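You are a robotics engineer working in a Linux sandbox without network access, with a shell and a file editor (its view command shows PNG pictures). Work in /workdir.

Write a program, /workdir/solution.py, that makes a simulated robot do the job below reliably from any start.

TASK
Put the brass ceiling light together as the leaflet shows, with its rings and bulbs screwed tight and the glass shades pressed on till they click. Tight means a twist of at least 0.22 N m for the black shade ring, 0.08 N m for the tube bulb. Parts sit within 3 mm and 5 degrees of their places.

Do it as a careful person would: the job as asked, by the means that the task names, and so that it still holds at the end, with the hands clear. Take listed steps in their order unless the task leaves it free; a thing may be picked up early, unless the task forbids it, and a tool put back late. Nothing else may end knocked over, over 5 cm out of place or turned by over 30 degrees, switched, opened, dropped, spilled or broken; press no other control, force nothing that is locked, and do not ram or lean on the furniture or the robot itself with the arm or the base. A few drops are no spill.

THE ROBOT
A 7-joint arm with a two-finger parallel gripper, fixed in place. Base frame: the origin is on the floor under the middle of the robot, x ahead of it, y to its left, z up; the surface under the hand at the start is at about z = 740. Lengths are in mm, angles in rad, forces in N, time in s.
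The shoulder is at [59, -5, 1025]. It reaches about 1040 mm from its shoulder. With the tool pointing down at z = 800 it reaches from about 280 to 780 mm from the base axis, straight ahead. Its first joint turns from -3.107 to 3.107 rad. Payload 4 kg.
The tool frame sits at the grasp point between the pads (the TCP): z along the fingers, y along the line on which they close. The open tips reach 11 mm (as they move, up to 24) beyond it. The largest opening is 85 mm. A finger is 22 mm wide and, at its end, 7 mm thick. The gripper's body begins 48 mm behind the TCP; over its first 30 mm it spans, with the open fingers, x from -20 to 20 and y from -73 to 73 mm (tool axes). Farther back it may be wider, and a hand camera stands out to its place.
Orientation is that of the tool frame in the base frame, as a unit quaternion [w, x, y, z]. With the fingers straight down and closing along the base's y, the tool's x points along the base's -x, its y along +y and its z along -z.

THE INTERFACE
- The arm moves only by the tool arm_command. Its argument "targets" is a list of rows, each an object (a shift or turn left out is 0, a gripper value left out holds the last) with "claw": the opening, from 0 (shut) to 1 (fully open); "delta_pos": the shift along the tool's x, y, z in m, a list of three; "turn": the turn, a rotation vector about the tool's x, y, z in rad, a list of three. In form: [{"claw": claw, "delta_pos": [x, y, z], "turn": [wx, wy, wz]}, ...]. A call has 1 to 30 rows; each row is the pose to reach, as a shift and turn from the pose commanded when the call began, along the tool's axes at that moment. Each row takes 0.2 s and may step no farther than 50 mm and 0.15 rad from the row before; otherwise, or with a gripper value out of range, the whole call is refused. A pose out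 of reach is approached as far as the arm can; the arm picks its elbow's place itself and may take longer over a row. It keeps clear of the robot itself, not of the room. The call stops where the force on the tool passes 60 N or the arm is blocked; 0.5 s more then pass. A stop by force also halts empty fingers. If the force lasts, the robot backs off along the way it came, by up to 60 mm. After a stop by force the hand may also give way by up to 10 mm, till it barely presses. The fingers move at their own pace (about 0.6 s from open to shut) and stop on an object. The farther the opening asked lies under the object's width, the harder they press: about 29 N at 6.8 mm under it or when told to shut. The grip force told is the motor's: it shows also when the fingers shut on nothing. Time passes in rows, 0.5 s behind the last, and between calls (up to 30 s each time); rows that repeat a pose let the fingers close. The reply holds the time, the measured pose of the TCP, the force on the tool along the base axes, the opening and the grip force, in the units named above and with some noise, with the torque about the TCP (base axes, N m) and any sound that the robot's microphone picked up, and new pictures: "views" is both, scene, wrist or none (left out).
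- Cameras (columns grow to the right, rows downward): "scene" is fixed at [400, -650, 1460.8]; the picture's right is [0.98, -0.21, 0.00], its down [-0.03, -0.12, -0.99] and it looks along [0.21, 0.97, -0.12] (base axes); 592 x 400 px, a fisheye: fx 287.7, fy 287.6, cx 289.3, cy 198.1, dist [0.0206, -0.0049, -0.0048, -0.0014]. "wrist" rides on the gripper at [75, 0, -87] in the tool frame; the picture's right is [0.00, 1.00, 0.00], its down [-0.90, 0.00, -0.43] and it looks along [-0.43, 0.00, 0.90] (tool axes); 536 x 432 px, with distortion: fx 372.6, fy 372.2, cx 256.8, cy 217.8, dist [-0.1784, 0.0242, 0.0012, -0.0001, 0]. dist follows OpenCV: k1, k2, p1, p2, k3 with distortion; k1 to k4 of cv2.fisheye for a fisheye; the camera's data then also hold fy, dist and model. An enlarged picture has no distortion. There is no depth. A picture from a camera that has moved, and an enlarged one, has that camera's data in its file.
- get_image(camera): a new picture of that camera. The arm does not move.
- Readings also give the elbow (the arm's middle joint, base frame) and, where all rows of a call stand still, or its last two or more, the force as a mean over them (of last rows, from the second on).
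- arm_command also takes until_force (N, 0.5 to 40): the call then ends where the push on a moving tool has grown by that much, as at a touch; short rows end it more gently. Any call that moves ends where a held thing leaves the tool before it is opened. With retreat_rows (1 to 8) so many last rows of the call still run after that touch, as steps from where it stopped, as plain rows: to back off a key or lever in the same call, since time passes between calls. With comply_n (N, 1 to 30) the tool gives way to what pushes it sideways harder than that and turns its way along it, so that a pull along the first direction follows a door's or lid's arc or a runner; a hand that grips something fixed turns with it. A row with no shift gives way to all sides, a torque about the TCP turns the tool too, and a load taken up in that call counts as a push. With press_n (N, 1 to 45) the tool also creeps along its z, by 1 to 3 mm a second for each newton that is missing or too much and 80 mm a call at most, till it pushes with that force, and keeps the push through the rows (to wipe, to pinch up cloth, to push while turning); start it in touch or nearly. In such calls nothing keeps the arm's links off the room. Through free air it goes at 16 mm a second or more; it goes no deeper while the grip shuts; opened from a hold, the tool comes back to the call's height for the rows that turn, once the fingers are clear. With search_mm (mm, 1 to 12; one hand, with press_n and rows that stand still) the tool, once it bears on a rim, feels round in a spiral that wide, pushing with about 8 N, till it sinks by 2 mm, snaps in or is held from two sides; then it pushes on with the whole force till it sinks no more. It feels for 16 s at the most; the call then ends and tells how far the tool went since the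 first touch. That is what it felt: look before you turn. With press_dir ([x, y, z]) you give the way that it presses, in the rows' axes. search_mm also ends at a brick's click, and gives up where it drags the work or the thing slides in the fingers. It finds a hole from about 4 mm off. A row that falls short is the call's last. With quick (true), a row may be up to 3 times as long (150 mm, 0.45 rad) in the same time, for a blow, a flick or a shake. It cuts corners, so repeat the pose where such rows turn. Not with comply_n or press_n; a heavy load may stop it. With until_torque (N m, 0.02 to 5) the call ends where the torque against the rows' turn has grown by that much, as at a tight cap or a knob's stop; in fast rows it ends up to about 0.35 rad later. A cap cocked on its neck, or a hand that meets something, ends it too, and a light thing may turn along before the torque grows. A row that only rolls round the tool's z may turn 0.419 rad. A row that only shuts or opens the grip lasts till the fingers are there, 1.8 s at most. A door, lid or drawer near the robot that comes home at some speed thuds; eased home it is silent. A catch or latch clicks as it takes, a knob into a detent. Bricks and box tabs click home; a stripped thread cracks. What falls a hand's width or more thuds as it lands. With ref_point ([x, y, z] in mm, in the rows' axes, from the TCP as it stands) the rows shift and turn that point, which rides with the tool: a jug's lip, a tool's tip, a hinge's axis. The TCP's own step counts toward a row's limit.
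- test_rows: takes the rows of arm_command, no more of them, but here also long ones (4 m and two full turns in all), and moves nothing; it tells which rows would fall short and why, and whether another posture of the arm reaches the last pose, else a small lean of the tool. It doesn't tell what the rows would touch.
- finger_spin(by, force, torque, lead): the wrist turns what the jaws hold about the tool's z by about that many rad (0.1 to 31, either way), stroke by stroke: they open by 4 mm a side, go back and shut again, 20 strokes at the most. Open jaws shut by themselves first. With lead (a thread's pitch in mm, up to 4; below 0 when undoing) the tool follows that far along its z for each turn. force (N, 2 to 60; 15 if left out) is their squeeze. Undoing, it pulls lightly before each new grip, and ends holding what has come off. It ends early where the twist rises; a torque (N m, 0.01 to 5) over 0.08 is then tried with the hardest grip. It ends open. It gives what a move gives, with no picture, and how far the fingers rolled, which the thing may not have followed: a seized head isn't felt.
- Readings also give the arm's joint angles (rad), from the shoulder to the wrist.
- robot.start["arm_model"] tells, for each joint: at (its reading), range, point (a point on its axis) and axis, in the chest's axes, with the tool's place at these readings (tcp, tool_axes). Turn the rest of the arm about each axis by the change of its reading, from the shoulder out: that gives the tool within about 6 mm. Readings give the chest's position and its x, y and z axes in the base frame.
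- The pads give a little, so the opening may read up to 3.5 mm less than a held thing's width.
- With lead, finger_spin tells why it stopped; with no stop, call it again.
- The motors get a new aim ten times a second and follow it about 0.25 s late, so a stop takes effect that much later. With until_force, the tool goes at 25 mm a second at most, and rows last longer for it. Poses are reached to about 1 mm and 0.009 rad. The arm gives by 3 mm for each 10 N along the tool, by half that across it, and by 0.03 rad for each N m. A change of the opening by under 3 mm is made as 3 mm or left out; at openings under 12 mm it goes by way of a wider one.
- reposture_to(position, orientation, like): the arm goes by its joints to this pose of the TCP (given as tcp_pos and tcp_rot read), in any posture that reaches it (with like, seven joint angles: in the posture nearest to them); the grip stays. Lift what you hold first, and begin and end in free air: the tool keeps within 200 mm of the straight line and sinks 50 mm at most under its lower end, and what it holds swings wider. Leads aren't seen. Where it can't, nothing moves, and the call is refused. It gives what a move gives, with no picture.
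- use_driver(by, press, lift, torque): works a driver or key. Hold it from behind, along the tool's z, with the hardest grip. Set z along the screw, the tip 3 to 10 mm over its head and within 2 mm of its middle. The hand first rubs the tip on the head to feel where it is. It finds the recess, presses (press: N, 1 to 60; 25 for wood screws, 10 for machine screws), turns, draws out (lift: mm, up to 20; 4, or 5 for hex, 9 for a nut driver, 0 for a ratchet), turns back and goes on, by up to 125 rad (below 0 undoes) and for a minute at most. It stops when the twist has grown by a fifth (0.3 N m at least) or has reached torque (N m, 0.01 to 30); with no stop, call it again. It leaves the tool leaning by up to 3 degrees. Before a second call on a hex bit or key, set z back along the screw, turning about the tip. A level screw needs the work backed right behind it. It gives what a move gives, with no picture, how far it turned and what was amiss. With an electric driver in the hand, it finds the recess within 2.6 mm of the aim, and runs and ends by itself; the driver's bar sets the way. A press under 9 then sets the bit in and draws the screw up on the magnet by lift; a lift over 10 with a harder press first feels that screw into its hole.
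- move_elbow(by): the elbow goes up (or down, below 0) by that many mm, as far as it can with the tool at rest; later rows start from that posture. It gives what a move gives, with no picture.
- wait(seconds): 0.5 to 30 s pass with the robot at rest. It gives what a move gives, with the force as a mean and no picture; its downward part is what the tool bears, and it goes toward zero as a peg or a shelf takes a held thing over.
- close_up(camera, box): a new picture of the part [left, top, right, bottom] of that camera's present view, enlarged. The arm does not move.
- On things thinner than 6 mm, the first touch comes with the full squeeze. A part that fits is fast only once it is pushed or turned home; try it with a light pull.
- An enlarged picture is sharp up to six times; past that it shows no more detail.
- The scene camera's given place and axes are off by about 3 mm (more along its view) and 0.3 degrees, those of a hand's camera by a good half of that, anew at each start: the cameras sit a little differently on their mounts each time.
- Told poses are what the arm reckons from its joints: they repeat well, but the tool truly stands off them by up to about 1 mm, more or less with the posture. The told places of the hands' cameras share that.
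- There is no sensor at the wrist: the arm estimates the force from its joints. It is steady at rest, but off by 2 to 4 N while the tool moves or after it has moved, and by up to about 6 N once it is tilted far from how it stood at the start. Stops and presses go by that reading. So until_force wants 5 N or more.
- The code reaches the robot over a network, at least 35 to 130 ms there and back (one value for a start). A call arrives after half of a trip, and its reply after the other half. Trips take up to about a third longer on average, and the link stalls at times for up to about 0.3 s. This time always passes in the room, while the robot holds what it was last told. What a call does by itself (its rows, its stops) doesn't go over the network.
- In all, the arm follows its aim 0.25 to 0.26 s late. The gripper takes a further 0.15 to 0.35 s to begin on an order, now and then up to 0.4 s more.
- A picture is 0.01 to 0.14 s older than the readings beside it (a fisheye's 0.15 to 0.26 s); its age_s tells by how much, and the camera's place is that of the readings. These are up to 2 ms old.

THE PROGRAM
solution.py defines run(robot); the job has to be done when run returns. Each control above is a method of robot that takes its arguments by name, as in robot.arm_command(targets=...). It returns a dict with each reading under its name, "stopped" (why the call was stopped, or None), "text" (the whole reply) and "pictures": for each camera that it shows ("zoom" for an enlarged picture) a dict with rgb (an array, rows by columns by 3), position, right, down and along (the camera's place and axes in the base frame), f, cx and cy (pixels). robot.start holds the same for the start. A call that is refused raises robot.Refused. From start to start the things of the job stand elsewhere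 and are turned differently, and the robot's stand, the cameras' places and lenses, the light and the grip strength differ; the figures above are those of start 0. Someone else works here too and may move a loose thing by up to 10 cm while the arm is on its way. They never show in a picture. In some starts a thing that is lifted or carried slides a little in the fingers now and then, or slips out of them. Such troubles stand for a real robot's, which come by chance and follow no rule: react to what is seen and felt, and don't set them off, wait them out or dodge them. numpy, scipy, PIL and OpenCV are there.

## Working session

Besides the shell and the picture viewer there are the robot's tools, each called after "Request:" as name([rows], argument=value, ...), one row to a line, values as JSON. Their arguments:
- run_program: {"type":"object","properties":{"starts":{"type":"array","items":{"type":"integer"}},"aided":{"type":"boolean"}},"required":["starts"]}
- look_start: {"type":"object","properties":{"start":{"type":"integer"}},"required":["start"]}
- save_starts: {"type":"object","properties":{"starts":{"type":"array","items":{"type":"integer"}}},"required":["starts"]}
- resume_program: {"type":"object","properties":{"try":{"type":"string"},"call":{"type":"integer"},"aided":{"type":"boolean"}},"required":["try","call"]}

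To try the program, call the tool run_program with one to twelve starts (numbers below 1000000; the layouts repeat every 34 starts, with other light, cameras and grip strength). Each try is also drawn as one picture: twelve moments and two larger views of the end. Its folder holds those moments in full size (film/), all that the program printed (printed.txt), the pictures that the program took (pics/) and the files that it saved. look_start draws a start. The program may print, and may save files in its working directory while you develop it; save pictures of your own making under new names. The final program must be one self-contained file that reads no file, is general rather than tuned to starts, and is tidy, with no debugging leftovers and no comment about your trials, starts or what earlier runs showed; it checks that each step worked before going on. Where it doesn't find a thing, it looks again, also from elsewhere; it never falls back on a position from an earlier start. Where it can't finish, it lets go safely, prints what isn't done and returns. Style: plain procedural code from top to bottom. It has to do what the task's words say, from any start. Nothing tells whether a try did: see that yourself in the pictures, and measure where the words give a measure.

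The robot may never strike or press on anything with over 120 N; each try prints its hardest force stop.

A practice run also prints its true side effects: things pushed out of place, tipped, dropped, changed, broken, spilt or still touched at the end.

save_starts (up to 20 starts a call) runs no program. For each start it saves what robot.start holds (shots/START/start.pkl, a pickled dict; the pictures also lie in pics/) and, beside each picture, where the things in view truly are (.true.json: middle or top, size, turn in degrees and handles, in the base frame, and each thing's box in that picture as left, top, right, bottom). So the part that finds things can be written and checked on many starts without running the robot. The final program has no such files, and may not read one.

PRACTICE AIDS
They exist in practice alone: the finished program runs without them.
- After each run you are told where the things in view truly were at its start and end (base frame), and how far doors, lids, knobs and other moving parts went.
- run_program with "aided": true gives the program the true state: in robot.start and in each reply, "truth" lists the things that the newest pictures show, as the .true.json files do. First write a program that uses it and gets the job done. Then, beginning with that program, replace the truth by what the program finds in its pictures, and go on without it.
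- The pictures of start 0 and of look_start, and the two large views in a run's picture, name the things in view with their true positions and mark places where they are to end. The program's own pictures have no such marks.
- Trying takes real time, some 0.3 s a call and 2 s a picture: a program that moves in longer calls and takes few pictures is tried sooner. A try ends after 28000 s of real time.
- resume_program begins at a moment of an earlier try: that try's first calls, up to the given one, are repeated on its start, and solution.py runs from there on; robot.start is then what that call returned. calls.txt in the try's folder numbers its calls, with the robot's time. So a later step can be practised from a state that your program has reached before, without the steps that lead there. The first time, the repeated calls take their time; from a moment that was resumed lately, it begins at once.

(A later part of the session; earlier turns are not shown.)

```bash
cd /workdir; cat src/g_handle.py src/z_main.py src/dbgw.py
```

```text
# ---------------------------------------------------------------- handling the parts

def let_go(robot, width):
    """Open the fingers from a thing this wide and draw them back."""
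    state["held"] = None
    set_jaws(robot, width + 18)
    move(robot, state["p"] - 60 * state["rot"][:, 2])


def go_before(robot, plan):
    """Go to where a grasp's approach begins, with the fingers opened for it."""
    set_jaws(robot, plan["opening"])
    return go(robot, plan["p"] - APPROACH * plan["rot"][:, 2], plan["rot"], plan["q"])


def grip(robot, plan, width):
    """Approach and shut the fingers. True if they hold something of this width; else back off."""
    if not go_before(robot, plan):
        return False
    before = state["p"]
    touched = move(robot, plan["p"], plan["rot"], step=5, until_force=8)["stopped"]
    if np.linalg.norm(state["p"] - plan["p"]) < 4:
        if touched:
            move(robot, state["p"] + 1.5 * UP)
        set_jaws(robot, 0)
        if abs(state["width"] - width) < 3.5:
            return True
        set_jaws(robot, plan["opening"])
    move(robot, before)
    return False


def barely_held():
    """True if the fingers have closed further on the held part: it has slid out to their tips."""
    return state["width"] < state["gripped at"] - 2


def lift(robot, plan):
    """Grip a part and raise it. True if it is in the hand; one that sticks or slides is put back."""
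    width = GRIP_WIDTH[plan["part"]["kind"]]
    if not grip(robot, plan, width):
        return False
    state.update({"held": in_tool(plan["part"], state["p"], state["rot"]),
                  "gripped at": state["width"], "clicked": None})
    place = state["p"]
    stopped = move(robot, place + plan["lift"] * UP, step=5, until_force=12)["stopped"]
    if state["held"] and (stopped or barely_held()):
        move(robot, place, step=3, until_force=12 if stopped else 7)
        let_go(robot, width)
    return bool(state["held"])


def pick(robot, plan, detour):
    """Take a part off the table after a near look at it. Returns the plan it used, or None."""
    thing = plan["thing"]
    if not go_before(robot, plan):
        return None
    view = look(robot)
    if not remeasure(view, thing):
        return None
    fit_rack(view, 4)
    for other in state["loose"]:
        if 0 < np.linalg.norm(other["c"] - thing["c"]) < 130:
            remeasure(view, other)
    plan = plan_grasp(thing, detour)
    if not plan or not lift(robot, plan):
        return None
    state["loose"] = [other for other in state["loose"] if other is not thing]
    return plan


def resting_pose(held):
    """The way in the hand that points down as a part is set down, and its centre's height then.

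    An upturned gallery is stood on its rim, well past upright, so that it tips onto its base.
    """
    kind, axis = held["kind"], held["a"]
    if kind == "gallery" and axis[2] > 0:
        return rot_y(math.radians(52)) @ UP, RADIUS[kind] + 1
    if kind in ("gallery", "ring") or (kind == "shade" and abs(axis[2]) > 0.8):
        return axis * np.sign(axis[2]), LENGTH[kind] / 2
    return np.cross(axis, (0, 1, 0)) * np.sign(axis[0]), RADIUS[kind]


def lay_down(robot):
    """Put the held part on a spot that is seen to be bare, turned so that it is easy to take up."""
    for attempt in range(4):
        view = state["held"] and inspect(robot, free_spots()[0][0], 430)
        held = state["held"]
        if not held:
            return
        known = [part_solid(thing) for thing in state["loose"]]
        state["loose"] += [thing for thing in merge_parts(spot_parts(view) if view else [])
                           if distance(thing["c"], known) > 0]
        down, height = resting_pose(held)
        spots, worth = free_spots()
        rots = np.tile(holding_level(down), (len(spots), 1, 1))
        centres = np.repeat(spots, 36, 0) + height * UP
        places = centres - rots @ held["c"]
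        balls = np.vstack([hand_balls(GRIP_WIDTH[held["kind"]] + 18), part_balls(held)])
        cost = 2 * (rots @ held["a"] * unit(centres * (1, 1, 0))).sum(-1) - np.repeat(worth, 36) / 10
        best = choose([places + LIFT * UP, places + 30 * UP, places], rots, balls, obstacles(), cost)
        place, centre = (places[best[0]], centres[best[0]]) if best else (None, spots[0])
        if best and go(robot, place + LIFT * UP, rots[best[0]], best[1]) and state["held"]:
            move(robot, place - 10 * UP, step=4, until_force=7)
            early = 40 if attempt or barely_held() else 10     # it may hang lower than it was gripped
            if state["held"] and -8 < state["p"][2] - place[2] < early:
                laid = {**held, "c": centre, "a": rots[best[0]] @ held["a"], "score": 4.0, "laid": True}
                state["loose"].append(laid)
                state["stale"] |= held["kind"] == "gallery"
                let_go(robot, GRIP_WIDTH[held["kind"]])
                return
            move(robot, place + LIFT * UP, step=16)
        state["shunned"].append(solid(centre, np.eye(3), (60, 60)))


def slide_rack(robot, thing):
    """Slide the bulb rack a little way off a part that lies too close to it. True if it did."""
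    plan = plan_sliding(thing)
    if not plan or not grip(robot, plan, 2 * RACK_HALF[1]):
        return False
    before = state["p"]
    move(robot, before + plan["shift"], step=3, until_force=10)
    shift = (state["p"] - before) * (1, 1, 0)
    state["furniture"]["rack"]["c"] += shift
    state["rack shift"] += shift
    let_go(robot, 2 * RACK_HALF[1] - 4)
    return True


def take_part(robot, kind):
    """Work towards holding a part of this kind: take it, or clear the way for it."""
    parts = sorted([thing for thing in state["loose"] if thing["kind"] == kind],
                   key=lambda thing: len(failed_grasps(thing)) / 2 - thing["score"])[:len(free_sockets(kind))]
    detour = DETOUR * (2 if any(thing.get("laid") for thing in parts) else 1)
    plans = list(filter(None, [plan_grasp(thing, detour) for thing in parts]))
    if all(plan["price"] > TIGHT_PRICE for plan in plans):
        if any(rack_gap(thing) < 18 and thing["c"][2] < state["table"] + 32 and slide_rack(robot, thing)
               for thing in parts):
            return
    if parts and not plans:
        detour = 0.0
        near = [thing for thing in state["loose"] if thing["kind"] != kind
                and distance(part_balls(thing)[:, :3], list(map(part_solid, parts))).min() < 55]
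        plans = list(filter(None, [plan_grasp(thing, detour) for thing in near]))
    best = min(plans, key=lambda plan: plan["price"], default=None)
    used = best and pick(robot, best, detour)
    if not used:
        state["stale"] = True
        state["failed"] += [(best["thing"]["c"], best["rot"])] if best else []
    elif not used["direct"]:
        lay_down(robot)


def put_on(robot):
    """Lower the held part onto a free socket and let go. Returns the socket's index, or None."""
    held = state["held"]
    kind, plan = held["kind"], plan_placing(held, obstacles())
    if not plan or not go(robot, plan["p"], plan["rot"], plan["q"]) or not state["held"]:
        return None
    if kind in ("bulb", "shade") and barely_held():
        return None
    index, rot, hanging = plan["index"], plan["rot"], state["force"][2]
    rest = plan["p"] - (PASS[kind] - REST[kind]) * UP
    for number, (along, across) in enumerate(PROBES):
        aim = rest + along * np.cross(rot[:, 1], UP) + across * rot[:, 1]
        move(robot, np.r_[aim[:2], state["p"][2]], rot)
        move(robot, aim - 12 * UP, rot, step=3, until_force=7)
        if not state["held"]:
            break
        underside = REST[kind] + state["p"][2] - rest[2]
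        LOG('underside', kind, round(underside, 1), (along, across))
        entered = REST[kind] - 7 < underside < ENTERED[kind][number > 3]
        if not entered:
            move(robot, state["p"] + 4 * UP, rot)
        if state["held"] and (entered or state["force"][2] < hanging - 5.5):    # or caught by the thread
            state["stacks"][index][kind] = REST[kind]
            let_go(robot, GRIP_WIDTH[kind])
            return index
        if not REST[kind] < underside < SOCKET_TOP + 16:
            break
    move(robot, np.r_[state["p"][:2], plan["p"][2]], rot, step=5, until_force=12)
    return None


def reach_around(robot, index, kind, height, turn):
    """Bring the open fingers down around a part on its socket, till the TCP is at this height.

    Returns the way back as a place and a turn, or None if they didn't get there.
    """
    target = socket(index)["c"] + (height - SOCKET_TOP) * UP
    turns = np.arange(12) * math.pi / 6
    level = rot_z(outward(target) + turns) @ DOWN_TOOL
    high, low = leaned(level, target, [0, 5, 7, 9]), leaned(level, target, [0, 0, 1.5, 3])
    tops = target - 65 * high[..., 2]
    opening = min(2 * RADIUS[kind] + 24, FULL_OPEN)
    cost = np.add.outer([0, 0.5, 1.5, 3], np.abs(np.sin(turns - turn))).ravel()
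    best = choose([tops, 0 * tops + target], [high, low], hand_balls(opening), obstacles(), cost)
    if not best:
        return None
    top, tilt = tops[best[0]], high[best[0]] @ low[best[0]].T
    set_jaws(robot, opening)
    if not go(robot, top, high[best[0]], best[1]):
        return None
    move(robot, target, low[best[0]], step=5, until_force=8)
    if state["p"][2] > target[2] + 5:
        move(robot, top, high[best[0]])
        return None
    return top, tilt


def screw(robot, index, kind, attempt):
    """Turn a ring or a bulb till it is tight. True if the twist rose to what was asked."""
    underside = state["stacks"][index][kind]
    height = underside + (tip_reach(GRIP_WIDTH[kind]) + 1.5 if kind == "ring" else 60)
    way_back = reach_around(robot, index, kind, height, attempt * math.pi / 2)
    if not way_back:
        return False
    for _ in range(4):
        stopped = note(robot.finger_spin(by=31, **THREAD[kind]))["stopped"]
        if stopped or state["width"] < GRIP_WIDTH[kind] - 5:
            break
    set_jaws(robot, 2 * RADIUS[kind] + 24)
    move(robot, way_back[0], way_back[1] @ state["rot"], step=15)
    state["stacks"][index][kind] = SEAT[kind]
    return "torque asked for" in (stopped or "")


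def press(robot, index, kind, attempt):
    """Grip a part from above and push it home: a shade till it clicks. True if it was pushed."""
    underside = state["stacks"][index][kind]
    height = underside + (LENGTH[kind] - 22 if kind == "shade" else tip_reach(GRIP_WIDTH[kind]) + 1.5)
    way_back = reach_around(robot, index, kind, height, attempt * math.pi / 2)
    if not way_back:
        return False
    set_jaws(robot, 0)
    gripped = abs(state["width"] - GRIP_WIDTH[kind]) < 3.5
    if gripped:
        for force in (15, 25, 32, 38) if kind == "shade" else (10, 10):
            note(robot.arm_command(targets=[{}] * 8, press_n=force))
            if state["clicked"] and force > 15:
                break
        note(robot.arm_command(targets=[{}] * 8, press_n=2))
    set_jaws(robot, FULL_OPEN)
    move(robot, way_back[0], way_back[1] @ state["rot"], step=15)
    state["stacks"][index][kind] = SEAT[kind]
    return gripped


def measure_seat(robot, index, kind):
    """How high a part's underside is on its socket, from a slanting look; None if it isn't there."""
    parts = state["stacks"][index]
    for slant in (0.6, 0.4, 0.75):
        view = inspect(robot, on_socket(index, kind, parts[kind])["c"], 230 + LENGTH[kind], slant=slant)
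        believed = parts.pop(kind)
        if view and (fit_bar(view, 4) or spot_bar(view, state["bar"]["c"])):
            part = on_socket(index, kind, believed + 4)
            [seen], strength = fit_edges(view, [part], [(UP, None, 16)], stack(index))
            LOG('seat', kind, round(believed + 4 + seen["c"][2] - part["c"][2], 1), round(float(strength), 2), round(float(colour_match(view, seen)), 2))
            if strength > 0.4 and (kind == "gallery" or colour_match(view, seen) > 0.25):
                parts[kind] = believed + 4 + seen["c"][2] - part["c"][2]
                return parts[kind]
        parts[kind] = believed
    del parts[kind]
    return None


def find_fallen(robot, kind):
    """The free socket that a lost part has fallen onto, or None. Flat parts are also felt for."""
    place = state.pop("lost at", None)
    for index in free_sockets(kind):
        if place is None or np.linalg.norm((place - socket(index)["c"])[:2]) > 110:
            continue
        state["stacks"][index][kind] = REST[kind]
        if measure_seat(robot, index, kind) is not None:
            state["stacks"][index][kind] = REST[kind]
            if kind in ("bulb", "shade") or press(robot, index, kind, 0):
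                return index
            del state["stacks"][index][kind]
    return None


def take_off(robot, index):
    """Lift a shade that won't click off its socket: it is the wrong way up. True if it came off."""
    del state["stacks"][index]["shade"]
    thing = {**on_socket(index, "shade", SEAT["shade"]), "a": -UP, "known way up": True}
    state["loose"].append(thing)
    plan = plan_grasp(thing, DETOUR, PASS["shade"] - SEAT["shade"])
    lifted = plan and lift(robot, plan)
    state["loose"].pop()
    if not lifted:
        state["stacks"][index]["shade"] = SEAT["shade"]
    elif not plan["direct"]:
        lay_down(robot)
    return lifted


def fasten(robot, index, kind):
    """Drive a part that was put on home, and check it. False if it stays on but loose."""
    for attempt in range(4):
        driven = (kind == "gallery" and not attempt
                  or (screw if kind in THREAD else press)(robot, index, kind, attempt))
        underside = measure_seat(robot, index, kind)
        if underside is None:
            state["stale"] = True
            return True
        check_bar(robot)
        if driven and underside < SEAT[kind] + 3.5:
            state["stacks"][index][kind] = SEAT[kind]
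            if kind != "shade" or state["clicked"]:
                return True
            if state["clicked"] is None and take_off(robot, index):     # False: it clicked, but popped out
                return True
    return False


# ---------------------------------------------------------------- the job

def mount_three(robot, kind):
    """Mount all three parts of a kind. Returns what went wrong, or None."""
    setbacks = 0
    for _ in range(30):
        if not free_sockets(kind):
            return None
        index = None
        if state["stale"]:
            setbacks += 1
            if setbacks > 7 or not survey(robot, wide=setbacks % 3 == 0):
                break
            index = find_fallen(robot, kind)
        if index is None and not state["held"]:
            take_part(robot, kind)
        if state["held"]:
            if state["held"]["kind"] != kind:
                break
            index = put_on(robot)
            if index is None:
                state["stale"] = True
                lay_down(robot)
        if index is not None and not fasten(robot, index, kind):
            return f"a {kind} is on its socket but not fast"
    return f"no further {kind} could be found, taken or put on" if free_sockets(kind) else None


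def assemble(robot):
    """Do the leaflet's steps in their order. Returns what went wrong, or None."""
    move(robot, state["p"] + max(state["table"] + 360 - state["p"][2], 0) * UP)
    if not survey(robot):
        return "the light bar was not found"
    calibrate(robot)
    for kind in ORDER:
        trouble = mount_three(robot, kind)
        if trouble:
            return trouble
    return None


def run(robot):
    state.clear()
    state.update(table=740.0, camera=np.zeros(6), wood=None, bar=None, furniture={}, overview=[],
                 loose=[], stacks=[{}, {}, {}], held=None, stale=False, clicked=None,
                 shunned=[], failed=[])
    state["rack shift"] = np.zeros(3)
    note(robot.start)
    read_arm_model(robot.start)
    try:
        trouble = assemble(robot)
    except robot.Refused as refusal:
        trouble = f"the robot refused a move ({refusal})"
    if state["held"]:
        lay_down(robot)
    if trouble:
        missing = [f"{len(free_sockets(kind))} x {kind}" for kind in ORDER if free_sockets(kind)]
        print(f"Not done: {trouble}. Still to mount: {', '.join(missing) or 'nothing'}.")
    else:
        print("The ceiling light is put together.")


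# ======== dev wrapper
import pickle as _pk, time as _time
_log = open('log.txt', 'w')
def LOG(*a):
    print(*a, file=_log, flush=True)
np.set_printoptions(precision=2, suppress=True, linewidth=200)
_SKIP = ('t','tcp_pos','tcp_rot','contact_force','moment','grip_width','grasp_force','joint angles','elbow','chest position','chest axes',"joints allow a turn about the tool's z of", 'stopped')
class _Robot:
    def __init__(self, robot):
        self.r = robot; self.start = robot.start; self.Refused = robot.Refused; self.n = 0; self.shots = []
    def __getattr__(self, name):
        import sys
        def call(**kw):
            import traceback; depth = len(traceback.extract_stack())
            who = '/'.join(f.f_code.co_name for f in [sys._getframe(k) for k in range(1, 6) if depth > k][::-1] if f.f_code.co_name not in ('<genexpr>', 'follow', 'reposture', 'run', '_run', 'drive', '<module>'))
            try:
                r = getattr(self.r, name)(**kw)
            except self.r.Refused as e:
                self.n += 1
                LOG(f'{self.n:4d} {who} REFUSED {name} {str(e)[:20]} {np.array(kw.get("position",0))} {np.array(kw.get("like",0))} from {state["q"]}'); raise
            self.n += 1
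            if 't' not in r or 'tcp_pos' not in r:
                LOG(f'{self.n:4d} {who} {name} {r["text"][:200]!r}'); return r
            ex = [l[:160] for l in r['text'].split('\n') if l.split(':')[0] not in _SKIP and not l.startswith(('picture', 'wrist', 'truth'))]
            opts = {k: v for k, v in kw.items() if k not in ('targets', 'position', 'orientation', 'like', 'press_dir')}
            LOG(f"{self.n:4d} {who} t={r['t']:.0f} p={r['tcp_pos']} F={r['contact_force']} w={r['grip_width']} {'' if name != 'reposture_to' else 'R' if np.abs(np.array(r['joint angles']) - kw['like']).max() < 0.5 else 'OTHER POSTURE ' + str(np.array(r['joint angles'])) + str(np.array(kw['like']))} {opts or ''} {'STOP ' + r['stopped'][:90] if r['stopped'] else ''} {ex or ''}")
            if 'wrist' in r.get('pictures', {}):
                pic = dict(r['pictures']['wrist']); pic['rgb'] = cv2.imencode('.png', pic['rgb'])[1]
                rec = {k: v for k, v in r.items() if k not in ('pictures', 'text')}
                rec.update(pic=pic, n=self.n, who=who, state={k: (v if k != 'overview' else len(v)) for k, v in state.items()})
                with open('shots.pkl', 'ab') as f: _pk.dump(rec, f)
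            return r
        return call
_run = run
def run(robot):
    t0 = _time.process_time()
    _run(_Robot(robot))
    LOG('cpu', _time.process_time() - t0)
```

```bash
cd /workdir; cat lg.sh tmp/sum.sh; ls runs | tail -30; tmp/sum.sh 031
```

```text
#!/bin/bash
# usage: lg.sh run from to [all]
f=runs/$1/log.txt
awk -v a=${2:-0} -v b=${3:-99999} '{n=$1+0; if(n>0) cur=n; if(cur>=a && cur<=b) print}' $f | { if [ -n "$4" ]; then cat; else grep -v -E "survey/|find_bar|inspect/go|calibrate/|go_before/set_jaws|put_on/move t=.*w=[0-9.]+ *$|screw|^ *[0-9]+ (go/)?travel t=.*w=[0-9.]+ *$|^ *[0-9]+  t=.*w=[0-9.]+ *$"; fi; } | sed -E "s/(assemble|mount_three|take_part|fasten)\///g; s/\{'views': 'wrist'\}//; s/\{'until_force': ([0-9]+)\}/uf\1/; s/array//g; s/'kind': //g; s/\['mean force[^]]*\]'\]//; s/STOP stopped in row ([0-9]+): the force on the tool changed.*/TOUCH r\1/; s/ +/ /g" | cut -c1-${W:-190}
#!/bin/bash
# usage: sum.sh 027
for d in /workdir/runs/$1_start*; do f=$d/log.txt
echo "$(basename $d) torque=$(grep -c 'torque asked for' $f) snap=$(grep -c 'snap' $f) pop=$(grep -c 'pop' $f) heard=[$(grep -o "heard: [a-z ,]*" $f | grep -v snap | sort | uniq -c | tr -s ' ' | tr '\n' ';')] left=$(grep -c 'left the tool' $f) refused=$(grep -c REFUSED $f) surveys=$(grep -c 'survey/set_jaws' $f) takeoff=$(grep -c 'take_off/lift/grip/set_jaws' $f) laydown=$(grep -c 'lay_down/let_go/set_jaws' $f) probes=$(grep underside $f | grep -vc '(0, 0)') $(grep cpu $f)"
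done
028_start219
028_start220
029_start238
029_start242
029_start249
029_start269
030_start357
030_start358
030_start359
030_start360
030_start361
030_start362
030_start363
030_start365
030_start366
030_start369
030_start372
030_start373
031_start408
031_start412
031_start415
031_start427
031_start428
031_start431
031_start432
031_start434
031_start436
031_start437
031_start438
031_start439
031_start408 torque=6 snap=3 pop=0 heard=[] left=0 refused=0 surveys=1 takeoff=3 laydown=1 probes=0 cpu 68.384220484
031_start412 torque=6 snap=3 pop=0 heard=[] left=1 refused=2 surveys=4 takeoff=2 laydown=2 probes=0 cpu 128.81208487
031_start415 torque=6 snap=3 pop=0 heard=[] left=0 refused=0 surveys=2 takeoff=3 laydown=1 probes=0 cpu 78.92015729799999
031_start427 torque=6 snap=3 pop=0 heard=[] left=2 refused=1 surveys=8 takeoff=3 laydown=5 probes=46 cpu 264.399128926
031_start428 torque=6 snap=3 pop=0 heard=[] left=3 refused=0 surveys=5 takeoff=3 laydown=1 probes=0 cpu 114.520457547
031_start431 torque=6 snap=3 pop=0 heard=[] left=0 refused=0 surveys=1 takeoff=3 laydown=0 probes=0 cpu 64.47181195799999
031_start432 torque=6 snap=3 pop=0 heard=[] left=0 refused=0 surveys=2 takeoff=1 laydown=0 probes=1 cpu 73.070855708
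031_start434 torque=6 snap=3 pop=0 heard=[] left=0 refused=1 surveys=1 takeoff=0 laydown=0 probes=0 cpu 59.057992696999996
031_start436 torque=6 snap=3 pop=0 heard=[] left=0 refused=0 surveys=1 takeoff=1 laydown=0 probes=0 cpu 60.506897388
031_start437 torque=6 snap=3 pop=0 heard=[] left=0 refused=0 surveys=1 takeoff=1 laydown=0 probes=4 cpu 63.432977550000004
031_start438 torque=0 snap=0 pop=0 heard=[ 1 heard: thud;] left=1 refused=0 surveys=8 takeoff=0 laydown=0 probes=0 cpu 234.518753042
031_start439 torque=6 snap=3 pop=0 heard=[] left=0 refused=1 surveys=1 takeoff=1 laydown=0 probes=0 cpu 59.138521755
```

```bash
cd /workdir; d=$(ls -d runs/031*427*); grep -n -E "STOP|heard|underside|seat|REFUSED" $d/log.txt | cut -c1-260 | head -150
```

```text
42:  42 take_part/pick/lift/move t=106 p=[611.8, 61.1, 797.9] F=[0.9, -0.4, -1.6] w=24.1  {'until_force': 12} STOP stopped in row 8: the held thing left the tool; the commanded pose is now the measured one ['stopped in row 8: the held thing left the tool; the 
78:  78 assemble/mount_three/put_on/move t=201 p=[504.5, 205.9, 801.4] F=[0.1, -0.4, 1.7] w=57.6  {'until_force': 7} STOP stopped in row 22: the force on the tool changed by as much as was asked; the commanded po ["stopped in row 22: the force on the tool chan
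79:underside gallery 40.5 (0, 0)
83:  82 mount_three/fasten/measure_seat/inspect/look t=206 p=[539.5, 228.2, 931.1] F=[-0.3, 2.0, 0.0] w=74.9  {'views': 'wrist'}  ['mean force: [-0.27, 2.04, -0.02]']
84:seat gallery 41.1 0.53 -0.02
96:  94 go/travel/sweep t=232 p=[458.1, 145.5, 895.0] F=[-1.3, -0.4, 0.1] w=2.5   STOP stopped in row 5: the held thing left the tool; the commanded pose is now the measured one ['stopped in row 5: the held thing left the tool; the commanded pose is now the me
124: 122 mount_three/find_fallen/measure_seat/inspect/look t=302 p=[535.1, 93.8, 932.0] F=[0.3, 1.6, 0.7] w=85.3  {'views': 'wrist'}  ['mean force: [0.34, 1.61, 0.75]']
125:seat gallery 39.0 0.38 0.04
127: 124 mount_three/find_fallen/measure_seat/inspect/look t=305 p=[509.8, 88.4, 936.7] F=[0.4, 0.4, -1.1] w=85.3  {'views': 'wrist'}  ['mean force: [0.41, 0.44, -1.07]']
128:seat gallery 40.8 0.37 -0.03
130: 126 mount_three/find_fallen/measure_seat/inspect/look t=307 p=[534.8, 93.9, 931.5] F=[-1.5, 0.4, -0.2] w=85.3  {'views': 'wrist'}  ['mean force: [-1.46, 0.41, -0.19]']
131:seat gallery 38.7 0.39 0.03
144: 139 assemble/mount_three/put_on/move t=335 p=[493.4, 90.6, 801.1] F=[-0.2, 0.4, 1.7] w=56.2  {'until_force': 7} STOP stopped in row 22: the force on the tool changed by as much as was asked; the commanded po ["stopped in row 22: the force on the tool chan
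145:underside gallery 39.7 (0, 0)
149: 143 mount_three/fasten/measure_seat/inspect/look t=340 p=[533.0, 99.6, 931.6] F=[-2.0, -0.4, -1.1] w=74.5  {'views': 'wrist'}  ['mean force: [-1.9, -0.42, -1.13]']
150:seat gallery 40.3 0.51 -0.01
165: 158 assemble/mount_three/put_on/move t=372 p=[514.8, 319.6, 801.3] F=[0.1, -0.5, 1.1] w=58.0  {'until_force': 7} STOP stopped in row 22: the force on the tool changed by as much as was asked; the commanded po ["stopped in row 22: the force on the tool cha
166:underside gallery 40.5 (0, 0)
170: 162 mount_three/fasten/measure_seat/inspect/look t=377 p=[530.9, 325.5, 936.1] F=[0.5, 0.8, 0.4] w=74.2  {'views': 'wrist'}  ['mean force: [0.53, 0.77, 0.44]']
171:seat gallery 40.5 0.56 0.06
218: 209 assemble/mount_three/put_on/move t=489 p=[491.4, 218.5, 843.6] F=[0.2, 0.0, 1.6] w=41.0  {'until_force': 7} STOP stopped in row 9: the force on the tool changed by as much as was asked; the commanded pos ["stopped in row 9: the force on the tool chang
219:underside ring 78.7 (0, 0)
222: 212 assemble/mount_three/put_on/move t=492 p=[492.0, 216.1, 843.2] F=[0.8, -0.8, 1.1] w=41.0  {'until_force': 7} STOP stopped in row 4: the force on the tool changed by as much as was asked; the commanded pos ["stopped in row 4: the force on the tool chan
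223:underside ring 78.3 (2.5, 0)
226: 215 assemble/mount_three/put_on/move t=495 p=[491.9, 221.3, 842.9] F=[0.1, -0.1, 0.4] w=41.0  {'until_force': 7} STOP stopped in row 4: the force on the tool changed by as much as was asked; the commanded pos ["stopped in row 4: the force on the tool chan
227:underside ring 78.0 (-2.5, 0)
230: 218 assemble/mount_three/put_on/move t=498 p=[493.4, 218.1, 842.7] F=[0.5, 1.2, 1.9] w=41.0  {'until_force': 7} STOP stopped in row 4: the force on the tool changed by as much as was asked; the commanded pos ["stopped in row 4: the force on the tool chang
231:underside ring 77.8 (0, 2.5)
234: 221 assemble/mount_three/put_on/move t=501 p=[489.2, 219.0, 842.5] F=[-0.2, 0.5, 1.2] w=41.0  {'until_force': 7} STOP stopped in row 4: the force on the tool changed by as much as was asked; the commanded pos ["stopped in row 4: the force on the tool chan
235:underside ring 77.6 (0, -2.5)
238: 224 assemble/mount_three/put_on/move t=504 p=[491.4, 213.8, 843.1] F=[-0.2, 0.3, 1.5] w=41.0  {'until_force': 7} STOP stopped in row 4: the force on the tool changed by as much as was asked; the commanded pos ["stopped in row 4: the force on the tool chan
239:underside ring 78.2 (5, 0)
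242: 227 assemble/mount_three/put_on/move t=508 p=[491.4, 223.5, 842.1] F=[-1.1, -0.1, 1.7] w=41.0  {'until_force': 7} STOP stopped in row 5: the force on the tool changed by as much as was asked; the commanded pos ["stopped in row 5: the force on the tool cha
243:underside ring 77.2 (-5, 0)
246: 230 assemble/mount_three/put_on/move t=511 p=[494.1, 215.1, 842.9] F=[-0.6, 0.6, 0.9] w=41.0  {'until_force': 7} STOP stopped in row 4: the force on the tool changed by as much as was asked; the commanded pos ["stopped in row 4: the force on the tool chan
247:underside ring 78.0 (3, 3)
250: 233 assemble/mount_three/put_on/move t=514 p=[494.3, 221.7, 842.1] F=[-0.4, -0.5, 2.2] w=41.0  {'until_force': 7} STOP stopped in row 4: the force on the tool changed by as much as was asked; the commanded pos ["stopped in row 4: the force on the tool cha
251:underside ring 77.2 (-3, 3)
254: 236 assemble/mount_three/put_on/move t=517 p=[489.3, 215.8, 842.7] F=[-0.9, 0.5, 1.9] w=41.0  {'until_force': 7} STOP stopped in row 3: the force on the tool changed by as much as was asked; the commanded pos ["stopped in row 3: the force on the tool chan
255:underside ring 77.8 (3, -3)
258: 239 assemble/mount_three/put_on/move t=520 p=[488.0, 221.9, 842.1] F=[-1.5, -0.2, 1.6] w=41.0  {'until_force': 7} STOP stopped in row 4: the force on the tool changed by as much as was asked; the commanded pos ["stopped in row 4: the force on the tool cha
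259:underside ring 77.2 (-3, -3)
265: 245 assemble/mount_three/lay_down/move t=536 p=[610.5, -1.5, 762.9] F=[-1.0, 0.0, 0.9] w=40.3  {'until_force': 7} STOP stopped in row 23: the force on the tool changed by as much as was asked; the commanded po ["stopped in row 23: the force on the tool ch
304: 284 assemble/mount_three/put_on/move t=628 p=[516.3, 213.3, 841.5] F=[-1.3, 0.3, 2.0] w=40.7  {'until_force': 7} STOP stopped in row 10: the force on the tool changed by as much as was asked; the commanded po ["stopped in row 10: the force on the tool cha
305:underside ring 76.9 (0, 0)
308: 287 assemble/mount_three/put_on/move t=631 p=[514.0, 211.4, 841.4] F=[-0.4, -0.6, 0.2] w=40.7  {'until_force': 7} STOP stopped in row 4: the force on the tool changed by as much as was asked; the commanded pos ["stopped in row 4: the force on the tool cha
309:underside ring 76.8 (2.5, 0)
312: 290 assemble/mount_three/put_on/move t=634 p=[517.6, 215.3, 841.2] F=[0.4, -1.1, -0.2] w=40.7  {'until_force': 7} STOP stopped in row 4: the force on the tool changed by as much as was asked; the commanded pos ["stopped in row 4: the force on the tool cha
313:underside ring 76.6 (-2.5, 0)
316: 293 assemble/mount_three/put_on/move t=637 p=[518.3, 210.8, 841.5] F=[-0.2, 0.0, 0.4] w=40.7  {'until_force': 7} STOP stopped in row 4: the force on the tool changed by as much as was asked; the commanded pos ["stopped in row 4: the force on the tool chan
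317:underside ring 76.9 (0, 2.5)
320: 296 assemble/mount_three/put_on/move t=640 p=[513.8, 214.1, 841.2] F=[0.1, -0.3, 0.3] w=40.7  {'until_force': 7} STOP stopped in row 4: the force on the tool changed by as much as was asked; the commanded pos ["stopped in row 4: the force on the tool chan
321:underside ring 76.6 (0, -2.5)
324: 299 assemble/mount_three/put_on/move t=644 p=[512.3, 209.5, 841.1] F=[-0.3, 0.3, -0.1] w=40.7  {'until_force': 7} STOP stopped in row 4: the force on the tool changed by as much as was asked; the commanded pos ["stopped in row 4: the force on the tool cha
325:underside ring 76.5 (5, 0)
328: 302 assemble/mount_three/put_on/move t=647 p=[518.8, 216.4, 840.8] F=[-0.3, -0.2, 0.4] w=40.7  {'until_force': 7} STOP stopped in row 3: the force on the tool changed by as much as was asked; the commanded pos ["stopped in row 3: the force on the tool cha
329:underside ring 76.2 (-5, 0)
332: 305 assemble/mount_three/put_on/move t=650 p=[516.4, 208.5, 841.9] F=[1.2, 0.1, 1.1] w=40.7  {'until_force': 7} STOP stopped in row 4: the force on the tool changed by as much as was asked; the commanded pos ["stopped in row 4: the force on the tool chang
333:underside ring 77.3 (3, 3)
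336: 308 assemble/mount_three/put_on/move t=653 p=[520.8, 214.0, 841.0] F=[0.2, -1.1, 2.2] w=40.7  {'until_force': 7} STOP stopped in row 4: the force on the tool changed by as much as was asked; the commanded pos ["stopped in row 4: the force on the tool chan
337:underside ring 76.4 (-3, 3)
340: 311 assemble/mount_three/put_on/move t=656 p=[512.2, 212.4, 841.1] F=[-0.3, -0.5, 2.0] w=40.7  {'until_force': 7} STOP stopped in row 4: the force on the tool changed by as much as was asked; the commanded pos ["stopped in row 4: the force on the tool cha
341:underside ring 76.5 (3, -3)
344: 314 assemble/mount_three/put_on/move t=659 p=[515.9, 217.1, 840.6] F=[-1.1, -0.2, 1.8] w=40.7  {'until_force': 7} STOP stopped in row 4: the force on the tool changed by as much as was asked; the commanded pos ["stopped in row 4: the force on the tool cha
345:underside ring 76.0 (-3, -3)
351: 320 assemble/mount_three/lay_down/move t=675 p=[636.2, 12.1, 768.4] F=[0.3, 0.0, 0.4] w=40.7  {'until_force': 7} STOP stopped in row 21: the force on the tool changed by as much as was asked; the commanded po ["stopped in row 21: the force on the tool cha
412: 381 assemble/mount_three/put_on/move t=812 p=[490.5, 217.3, 841.9] F=[-1.1, -0.3, 1.7] w=41.8  {'until_force': 7} STOP stopped in row 10: the force on the tool changed by as much as was asked; the commanded po ["stopped in row 10: the force on the tool ch
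413:underside ring 78.1 (0, 0)
416: 384 assemble/mount_three/put_on/move t=815 p=[491.5, 214.4, 841.7] F=[-0.8, 0.1, 1.9] w=41.8  {'until_force': 7} STOP stopped in row 3: the force on the tool changed by as much as was asked; the commanded pos ["stopped in row 3: the force on the tool chan
417:underside ring 77.9 (2.5, 0)
420: 387 assemble/mount_three/put_on/move t=818 p=[489.5, 219.9, 841.5] F=[0.2, -0.1, 0.5] w=41.8  {'until_force': 7} STOP stopped in row 4: the force on the tool changed by as much as was asked; the commanded pos ["stopped in row 4: the force on the tool chan
421:underside ring 77.7 (-2.5, 0)
424: 390 assemble/mount_three/put_on/move t=822 p=[492.3, 217.6, 841.3] F=[-0.7, -0.1, 0.4] w=41.8  {'until_force': 7} STOP stopped in row 4: the force on the tool changed by as much as was asked; the commanded pos ["stopped in row 4: the force on the tool cha
425:underside ring 77.5 (0, 2.5)
428: 393 assemble/mount_three/put_on/move t=825 p=[488.0, 216.2, 841.1] F=[-0.7, -0.4, 1.5] w=41.8  {'until_force': 7} STOP stopped in row 4: the force on the tool changed by as much as was asked; the commanded pos ["stopped in row 4: the force on the tool cha
429:underside ring 77.3 (0, -2.5)
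432: 396 assemble/mount_three/put_on/move t=828 p=[492.1, 212.3, 841.4] F=[-1.2, 0.2, 1.9] w=41.8  {'until_force': 7} STOP stopped in row 4: the force on the tool changed by as much as was asked; the commanded pos ["stopped in row 4: the force on the tool chan
433:underside ring 77.6 (5, 0)
436: 399 assemble/mount_three/put_on/move t=831 p=[488.3, 221.6, 840.8] F=[-0.5, 0.4, 1.1] w=41.8  {'until_force': 7} STOP stopped in row 3: the force on the tool changed by as much as was asked; the commanded pos ["stopped in row 3: the force on the tool chan
437:underside ring 77.0 (-5, 0)
440: 402 assemble/mount_three/put_on/move t=834 p=[494.5, 215.0, 841.2] F=[-0.7, -0.2, 0.7] w=41.8  {'until_force': 7} STOP stopped in row 4: the force on the tool changed by as much as was asked; the commanded pos ["stopped in row 4: the force on the tool cha
441:underside ring 77.4 (3, 3)
444: 405 assemble/mount_three/put_on/move t=837 p=[491.4, 220.4, 840.7] F=[-0.1, -0.7, 1.7] w=41.8  {'until_force': 7} STOP stopped in row 3: the force on the tool changed by as much as was asked; the commanded pos ["stopped in row 3: the force on the tool cha
445:underside ring 76.9 (-3, 3)
448: 408 assemble/mount_three/put_on/move t=840 p=[488.3, 212.5, 841.1] F=[-0.3, -0.6, 1.6] w=41.8  {'until_force': 7} STOP stopped in row 4: the force on the tool changed by as much as was asked; the commanded pos ["stopped in row 4: the force on the tool cha
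449:underside ring 77.3 (3, -3)
452: 411 assemble/mount_three/put_on/move t=843 p=[487.0, 218.7, 840.2] F=[-0.7, -0.9, 1.0] w=42.1  {'until_force': 7} STOP stopped in row 4: the force on the tool changed by as much as was asked; the commanded pos ["stopped in row 4: the force on the tool cha
453:underside ring 76.4 (-3, -3)
459: 417 assemble/mount_three/lay_down/move t=860 p=[609.7, -3.0, 763.5] F=[-0.4, 0.3, 1.4] w=41.8  {'until_force': 7} STOP stopped in row 23: the force on the tool changed by as much as was asked; the commanded po ["stopped in row 23: the force on the tool ch
498: 456 assemble/mount_three/put_on/move t=951 p=[519.6, 208.5, 842.3] F=[-0.6, -1.0, 0.9] w=42.1  {'until_force': 7} STOP stopped in row 10: the force on the tool changed by as much as was asked; the commanded po ["stopped in row 10: the force on the tool ch
499:underside ring 78.5 (0, 0)
502: 459 assemble/mount_three/put_on/move t=954 p=[519.6, 206.3, 842.2] F=[0.3, -0.1, 0.3] w=42.1  {'until_force': 7} STOP stopped in row 4: the force on the tool changed by as much as was asked; the commanded pos ["stopped in row 4: the force on the tool chan
503:underside ring 78.4 (2.5, 0)
506: 462 assemble/mount_three/put_on/move t=958 p=[520.2, 210.8, 842.2] F=[-0.6, -0.9, 0.9] w=42.1  {'until_force': 7} STOP stopped in row 4: the force on the tool changed by as much as was asked; the commanded pos ["stopped in row 4: the force on the tool cha
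507:underside ring 78.4 (-2.5, 0)
510: 465 assemble/mount_three/put_on/move t=961 p=[522.7, 207.6, 842.0] F=[-1.2, -1.2, 1.6] w=42.1  {'until_force': 7} STOP stopped in row 4: the force on the tool changed by as much as was asked; the commanded pos ["stopped in row 4: the force on the tool cha
511:underside ring 78.2 (0, 2.5)
514: 468 assemble/mount_three/put_on/move t=964 p=[517.3, 209.2, 841.9] F=[-1.4, -0.5, 1.3] w=42.1  {'until_force': 7} STOP stopped in row 4: the force on the tool changed by as much as was asked; the commanded pos ["stopped in row 4: the force on the tool cha
515:underside ring 78.1 (0, -2.5)
518: 471 assemble/mount_three/put_on/move t=967 p=[518.4, 204.1, 841.9] F=[-0.9, 0.0, 0.2] w=42.1  {'until_force': 7} STOP stopped in row 4: the force on the tool changed by as much as was asked; the commanded pos ["stopped in row 4: the force on the tool chan
519:underside ring 78.1 (5, 0)
522: 474 assemble/mount_three/put_on/move t=970 p=[521.7, 212.7, 841.8] F=[-0.9, 0.1, 2.8] w=42.1  {'until_force': 7} STOP stopped in row 4: the force on the tool changed by as much as was asked; the commanded pos ["stopped in row 4: the force on the tool chan
523:underside ring 78.0 (-5, 0)
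526: 477 assemble/mount_three/put_on/move t=973 p=[521.1, 204.5, 841.7] F=[-0.7, 0.0, 1.7] w=42.1  {'until_force': 7} STOP stopped in row 4: the force on the tool changed by as much as was asked; the commanded pos ["stopped in row 4: the force on the tool chan
527:underside ring 77.9 (3, 3)
530: 480 assemble/mount_three/put_on/move t=977 p=[523.5, 210.6, 841.9] F=[-0.5, 0.1, 1.3] w=42.1  {'until_force': 7} STOP stopped in row 4: the force on the tool changed by as much as was asked; the commanded pos ["stopped in row 4: the force on the tool chan
531:underside ring 78.1 (-3, 3)
534: 483 assemble/mount_three/put_on/move t=980 p=[516.8, 206.9, 841.8] F=[-0.2, 1.1, 0.3] w=42.1  {'until_force': 7} STOP stopped in row 4: the force on the tool changed by as much as was asked; the commanded pos ["stopped in row 4: the force on the tool chan
535:underside ring 78.0 (3, -3)
538: 486 assemble/mount_three/put_on/move t=983 p=[518.7, 212.8, 841.6] F=[-0.7, 0.5, 0.2] w=42.1  {'until_force': 7} STOP stopped in row 4: the force on the tool changed by as much as was asked; the commanded pos ["stopped in row 4: the force on the tool chan
539:underside ring 77.8 (-3, -3)
545: 492 assemble/mount_three/lay_down/move t=998 p=[640.1, 8.6, 764.2] F=[-0.4, -0.2, -0.9] w=42.1  {'until_force': 7} STOP stopped in row 23: the force on the tool changed by as much as was asked; the commanded po ["stopped in row 23: the force on the tool c
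584: 531 assemble/mount_three/put_on/move t=1088 p=[505.1, 205.0, 826.8] F=[-0.7, -0.4, 1.0] w=42.1  {'until_force': 7} STOP stopped in row 15: the force on the tool changed by as much as was asked; the commanded po ["stopped in row 15: the force on the tool c
585:underside ring 62.6 (0, 0)
592: 538 assemble/mount_three/fasten/screw t=1190 p=[505.5, 205.3, 821.4] F=[-0.3, 0.3, 0.4] w=61.9  {'by': 31, 'force': 20, 'torque': 0.3, 'lead': 3.0} STOP the twist at the wrist rose to the torque asked for ['mean force: [-0.46, 0.3, 0.38]', 'fingers rolled
596: 542 mount_three/fasten/measure_seat/inspect/look t=1196 p=[464.8, 194.3, 943.5] F=[0.3, -0.2, 0.2] w=65.9  {'views': 'wrist'}  ['mean force: [0.26, -0.19, 0.21]']
597:seat ring 54.4 0.73 0.72
614: 559 assemble/mount_three/put_on/move t=1228 p=[514.9, 319.8, 834.7] F=[2.2, -0.7, -1.5] w=40.7  {'until_force': 7} STOP stopped in row 13: the force on the tool changed by as much as was asked; the commanded po ["stopped in row 13: the force on the tool c
615:underside ring 70.4 (0, 0)
622: 566 assemble/mount_three/fasten/screw t=1332 p=[514.2, 318.2, 822.0] F=[-0.4, -0.2, 0.6] w=60.8  {'by': 31, 'force': 20, 'torque': 0.3, 'lead': 3.0} STOP the twist at the wrist rose to the torque asked for ['mean force: [-0.43, -0.21, 0.6]', 'fingers roll
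626: 570 mount_three/fasten/measure_seat/inspect/look t=1338 p=[476.5, 301.9, 943.7] F=[0.6, -1.2, -1.6] w=65.9  {'views': 'wrist'}  ['mean force: [0.56, -1.21, -1.57]']
627:seat ring 53.7 0.72 0.79
644: 587 assemble/mount_three/put_on/move t=1371 p=[492.3, 89.0, 826.1] F=[1.6, -1.6, 1.9] w=40.7  {'until_force': 7} STOP stopped in row 15: the force on the tool changed by as much as was asked; the commanded po ["stopped in row 15: the force on the tool cha
645:underside ring 62.9 (0, 0)
652: 594 assemble/mount_three/fasten/screw t=1474 p=[492.7, 89.0, 820.2] F=[-1.7, -0.3, 0.1] w=60.8  {'by': 31, 'force': 20, 'torque': 0.3, 'lead': 3.0} STOP the twist at the wrist rose to the torque asked for ['mean force: [-1.69, -0.46, 0.1]', 'fingers rolle
656: 598 mount_three/fasten/measure_seat/inspect/look t=1480 p=[449.8, 88.3, 944.6] F=[2.1, -2.0, 0.0] w=65.5  {'views': 'wrist'}  ['mean force: [2.16, -1.96, -0.01]']
657:seat ring 55.8 0.69 0.7
676: 617 assemble/mount_three/put_on/move t=1527 p=[491.4, 213.0, 857.8] F=[1.5, -4.0, 4.5] w=24.1  {'until_force': 7} STOP stopped in row 15: the force on the tool changed by as much as was asked; the commanded po ["stopped in row 15: the force on the tool ch
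677:underside bulb 64.1 (0, 0)
688: 628 assemble/mount_three/fasten/screw t=1636 p=[502.9, 203.3, 859.8] F=[-0.1, -0.3, -0.2] w=36.0  {'by': 31, 'force': 15, 'torque': 0.12, 'lead': 2.8} STOP the twist at the wrist rose to the torque asked for ['mean force: [-0.09, -0.21, -0.13]', 'fingers 
692: 632 mount_three/fasten/measure_seat/inspect/look t=1641 p=[434.2, 168.9, 1044.0] F=[0.4, -1.2, 0.3] w=49.3  {'views': 'wrist'}  ['mean force: [0.39, -1.12, 0.34]']
693:seat bulb 60.2 0.54 0.59
713: 652 assemble/mount_three/put_on/move t=1694 p=[477.9, 101.1, 865.7] F=[2.0, -4.0, 3.0] w=24.1  {'until_force': 7} STOP stopped in row 12: the force on the tool changed by as much as was asked; the commanded po ["stopped in row 12: the force on the tool ch
714:underside bulb 69.1 (0, 0)
724: 662 assemble/mount_three/fasten/screw t=1800 p=[492.0, 89.4, 858.3] F=[-2.5, 0.6, -0.3] w=36.0  {'by': 31, 'force': 15, 'torque': 0.12, 'lead': 2.8} STOP the twist at the wrist rose to the torque asked for ['mean force: [-2.42, 0.61, -0.28]', 'fingers rol
728: 666 mount_three/fasten/measure_seat/inspect/look t=1806 p=[415.7, 68.9, 1043.5] F=[1.0, 0.0, -0.6] w=49.3  {'views': 'wrist'}  ['mean force: [0.93, 0.07, -0.52]']
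729:seat bulb 59.4 0.6 0.63
745: 682 inspect/go/travel REFUSED reposture_to it found no way ther [ 465.55  656.43 1202.39] [ 0.79  0.48 -0.17  1.34 -0.86  0.3   0.01] from [ 0.78  0.87 -0.1   0.88 -2.01 -0.24  0.13]
751: 688 mount_three/take_part/lay_down/move t=1862 p=[379.8, 364.5, 768.3] F=[-1.1, 0.4, 2.5] w=24.8  {'until_force': 7} STOP stopped in row 23: the force on the tool changed by as much as was asked; the commanded po ["stopped in row 23: the force on the tool
769: 706 assemble/mount_three/put_on/move t=1898 p=[498.6, 320.9, 867.8] F=[2.7, -4.7, 4.2] w=24.1  {'until_force': 7} STOP stopped in row 13: the force on the tool changed by as much as was asked; the commanded po ["stopped in row 13: the force on the tool ch
770:underside bulb 71.4 (0, 0)
780: 716 assemble/mount_three/fasten/screw t=2004 p=[513.6, 318.7, 858.9] F=[0.1, 0.1, 0.5] w=37.4  {'by': 31, 'force': 15, 'torque': 0.12, 'lead': 2.8} STOP the twist at the wrist rose to the torque asked for ['mean force: [0.2, 0.14, 0.47]', 'fingers rolled:
784: 720 mount_three/fasten/measure_seat/inspect/look t=2009 p=[451.1, 270.1, 1044.1] F=[-0.5, 0.3, -0.2] w=49.7  {'views': 'wrist'}  ['mean force: [-0.49, 0.36, -0.14]']
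785:seat bulb 58.1 0.51 0.59
802: 737 assemble/mount_three/put_on/move t=2056 p=[497.8, 205.9, 858.9] F=[-0.6, -2.2, 2.2] w=56.9  {'until_force': 7} STOP stopped in row 11: the force on the tool changed by as much as was asked; the commanded po ["stopped in row 11: the force on the tool c
803:underside shade 51.1 (0, 0)
821: 755 mount_three/fasten/measure_seat/inspect/look t=2095 p=[416.1, 183.1, 1083.9] F=[1.4, -0.6, -0.4] w=85.3  {'views': 'wrist'}  ['mean force: [1.42, -0.61, -0.4]']
822:seat shade 44.8 0.58 0.6
841: 774 assemble/mount_three/put_on/move t=2151 p=[501.8, 204.2, 840.1] F=[1.3, -4.2, 2.4] w=56.5  {'until_force': 7} STOP stopped in row 12: the force on the tool changed by as much as was asked; the commanded po ["stopped in row 12: the force on the tool ch
842:underside shade 52.0 (0, 0)
```

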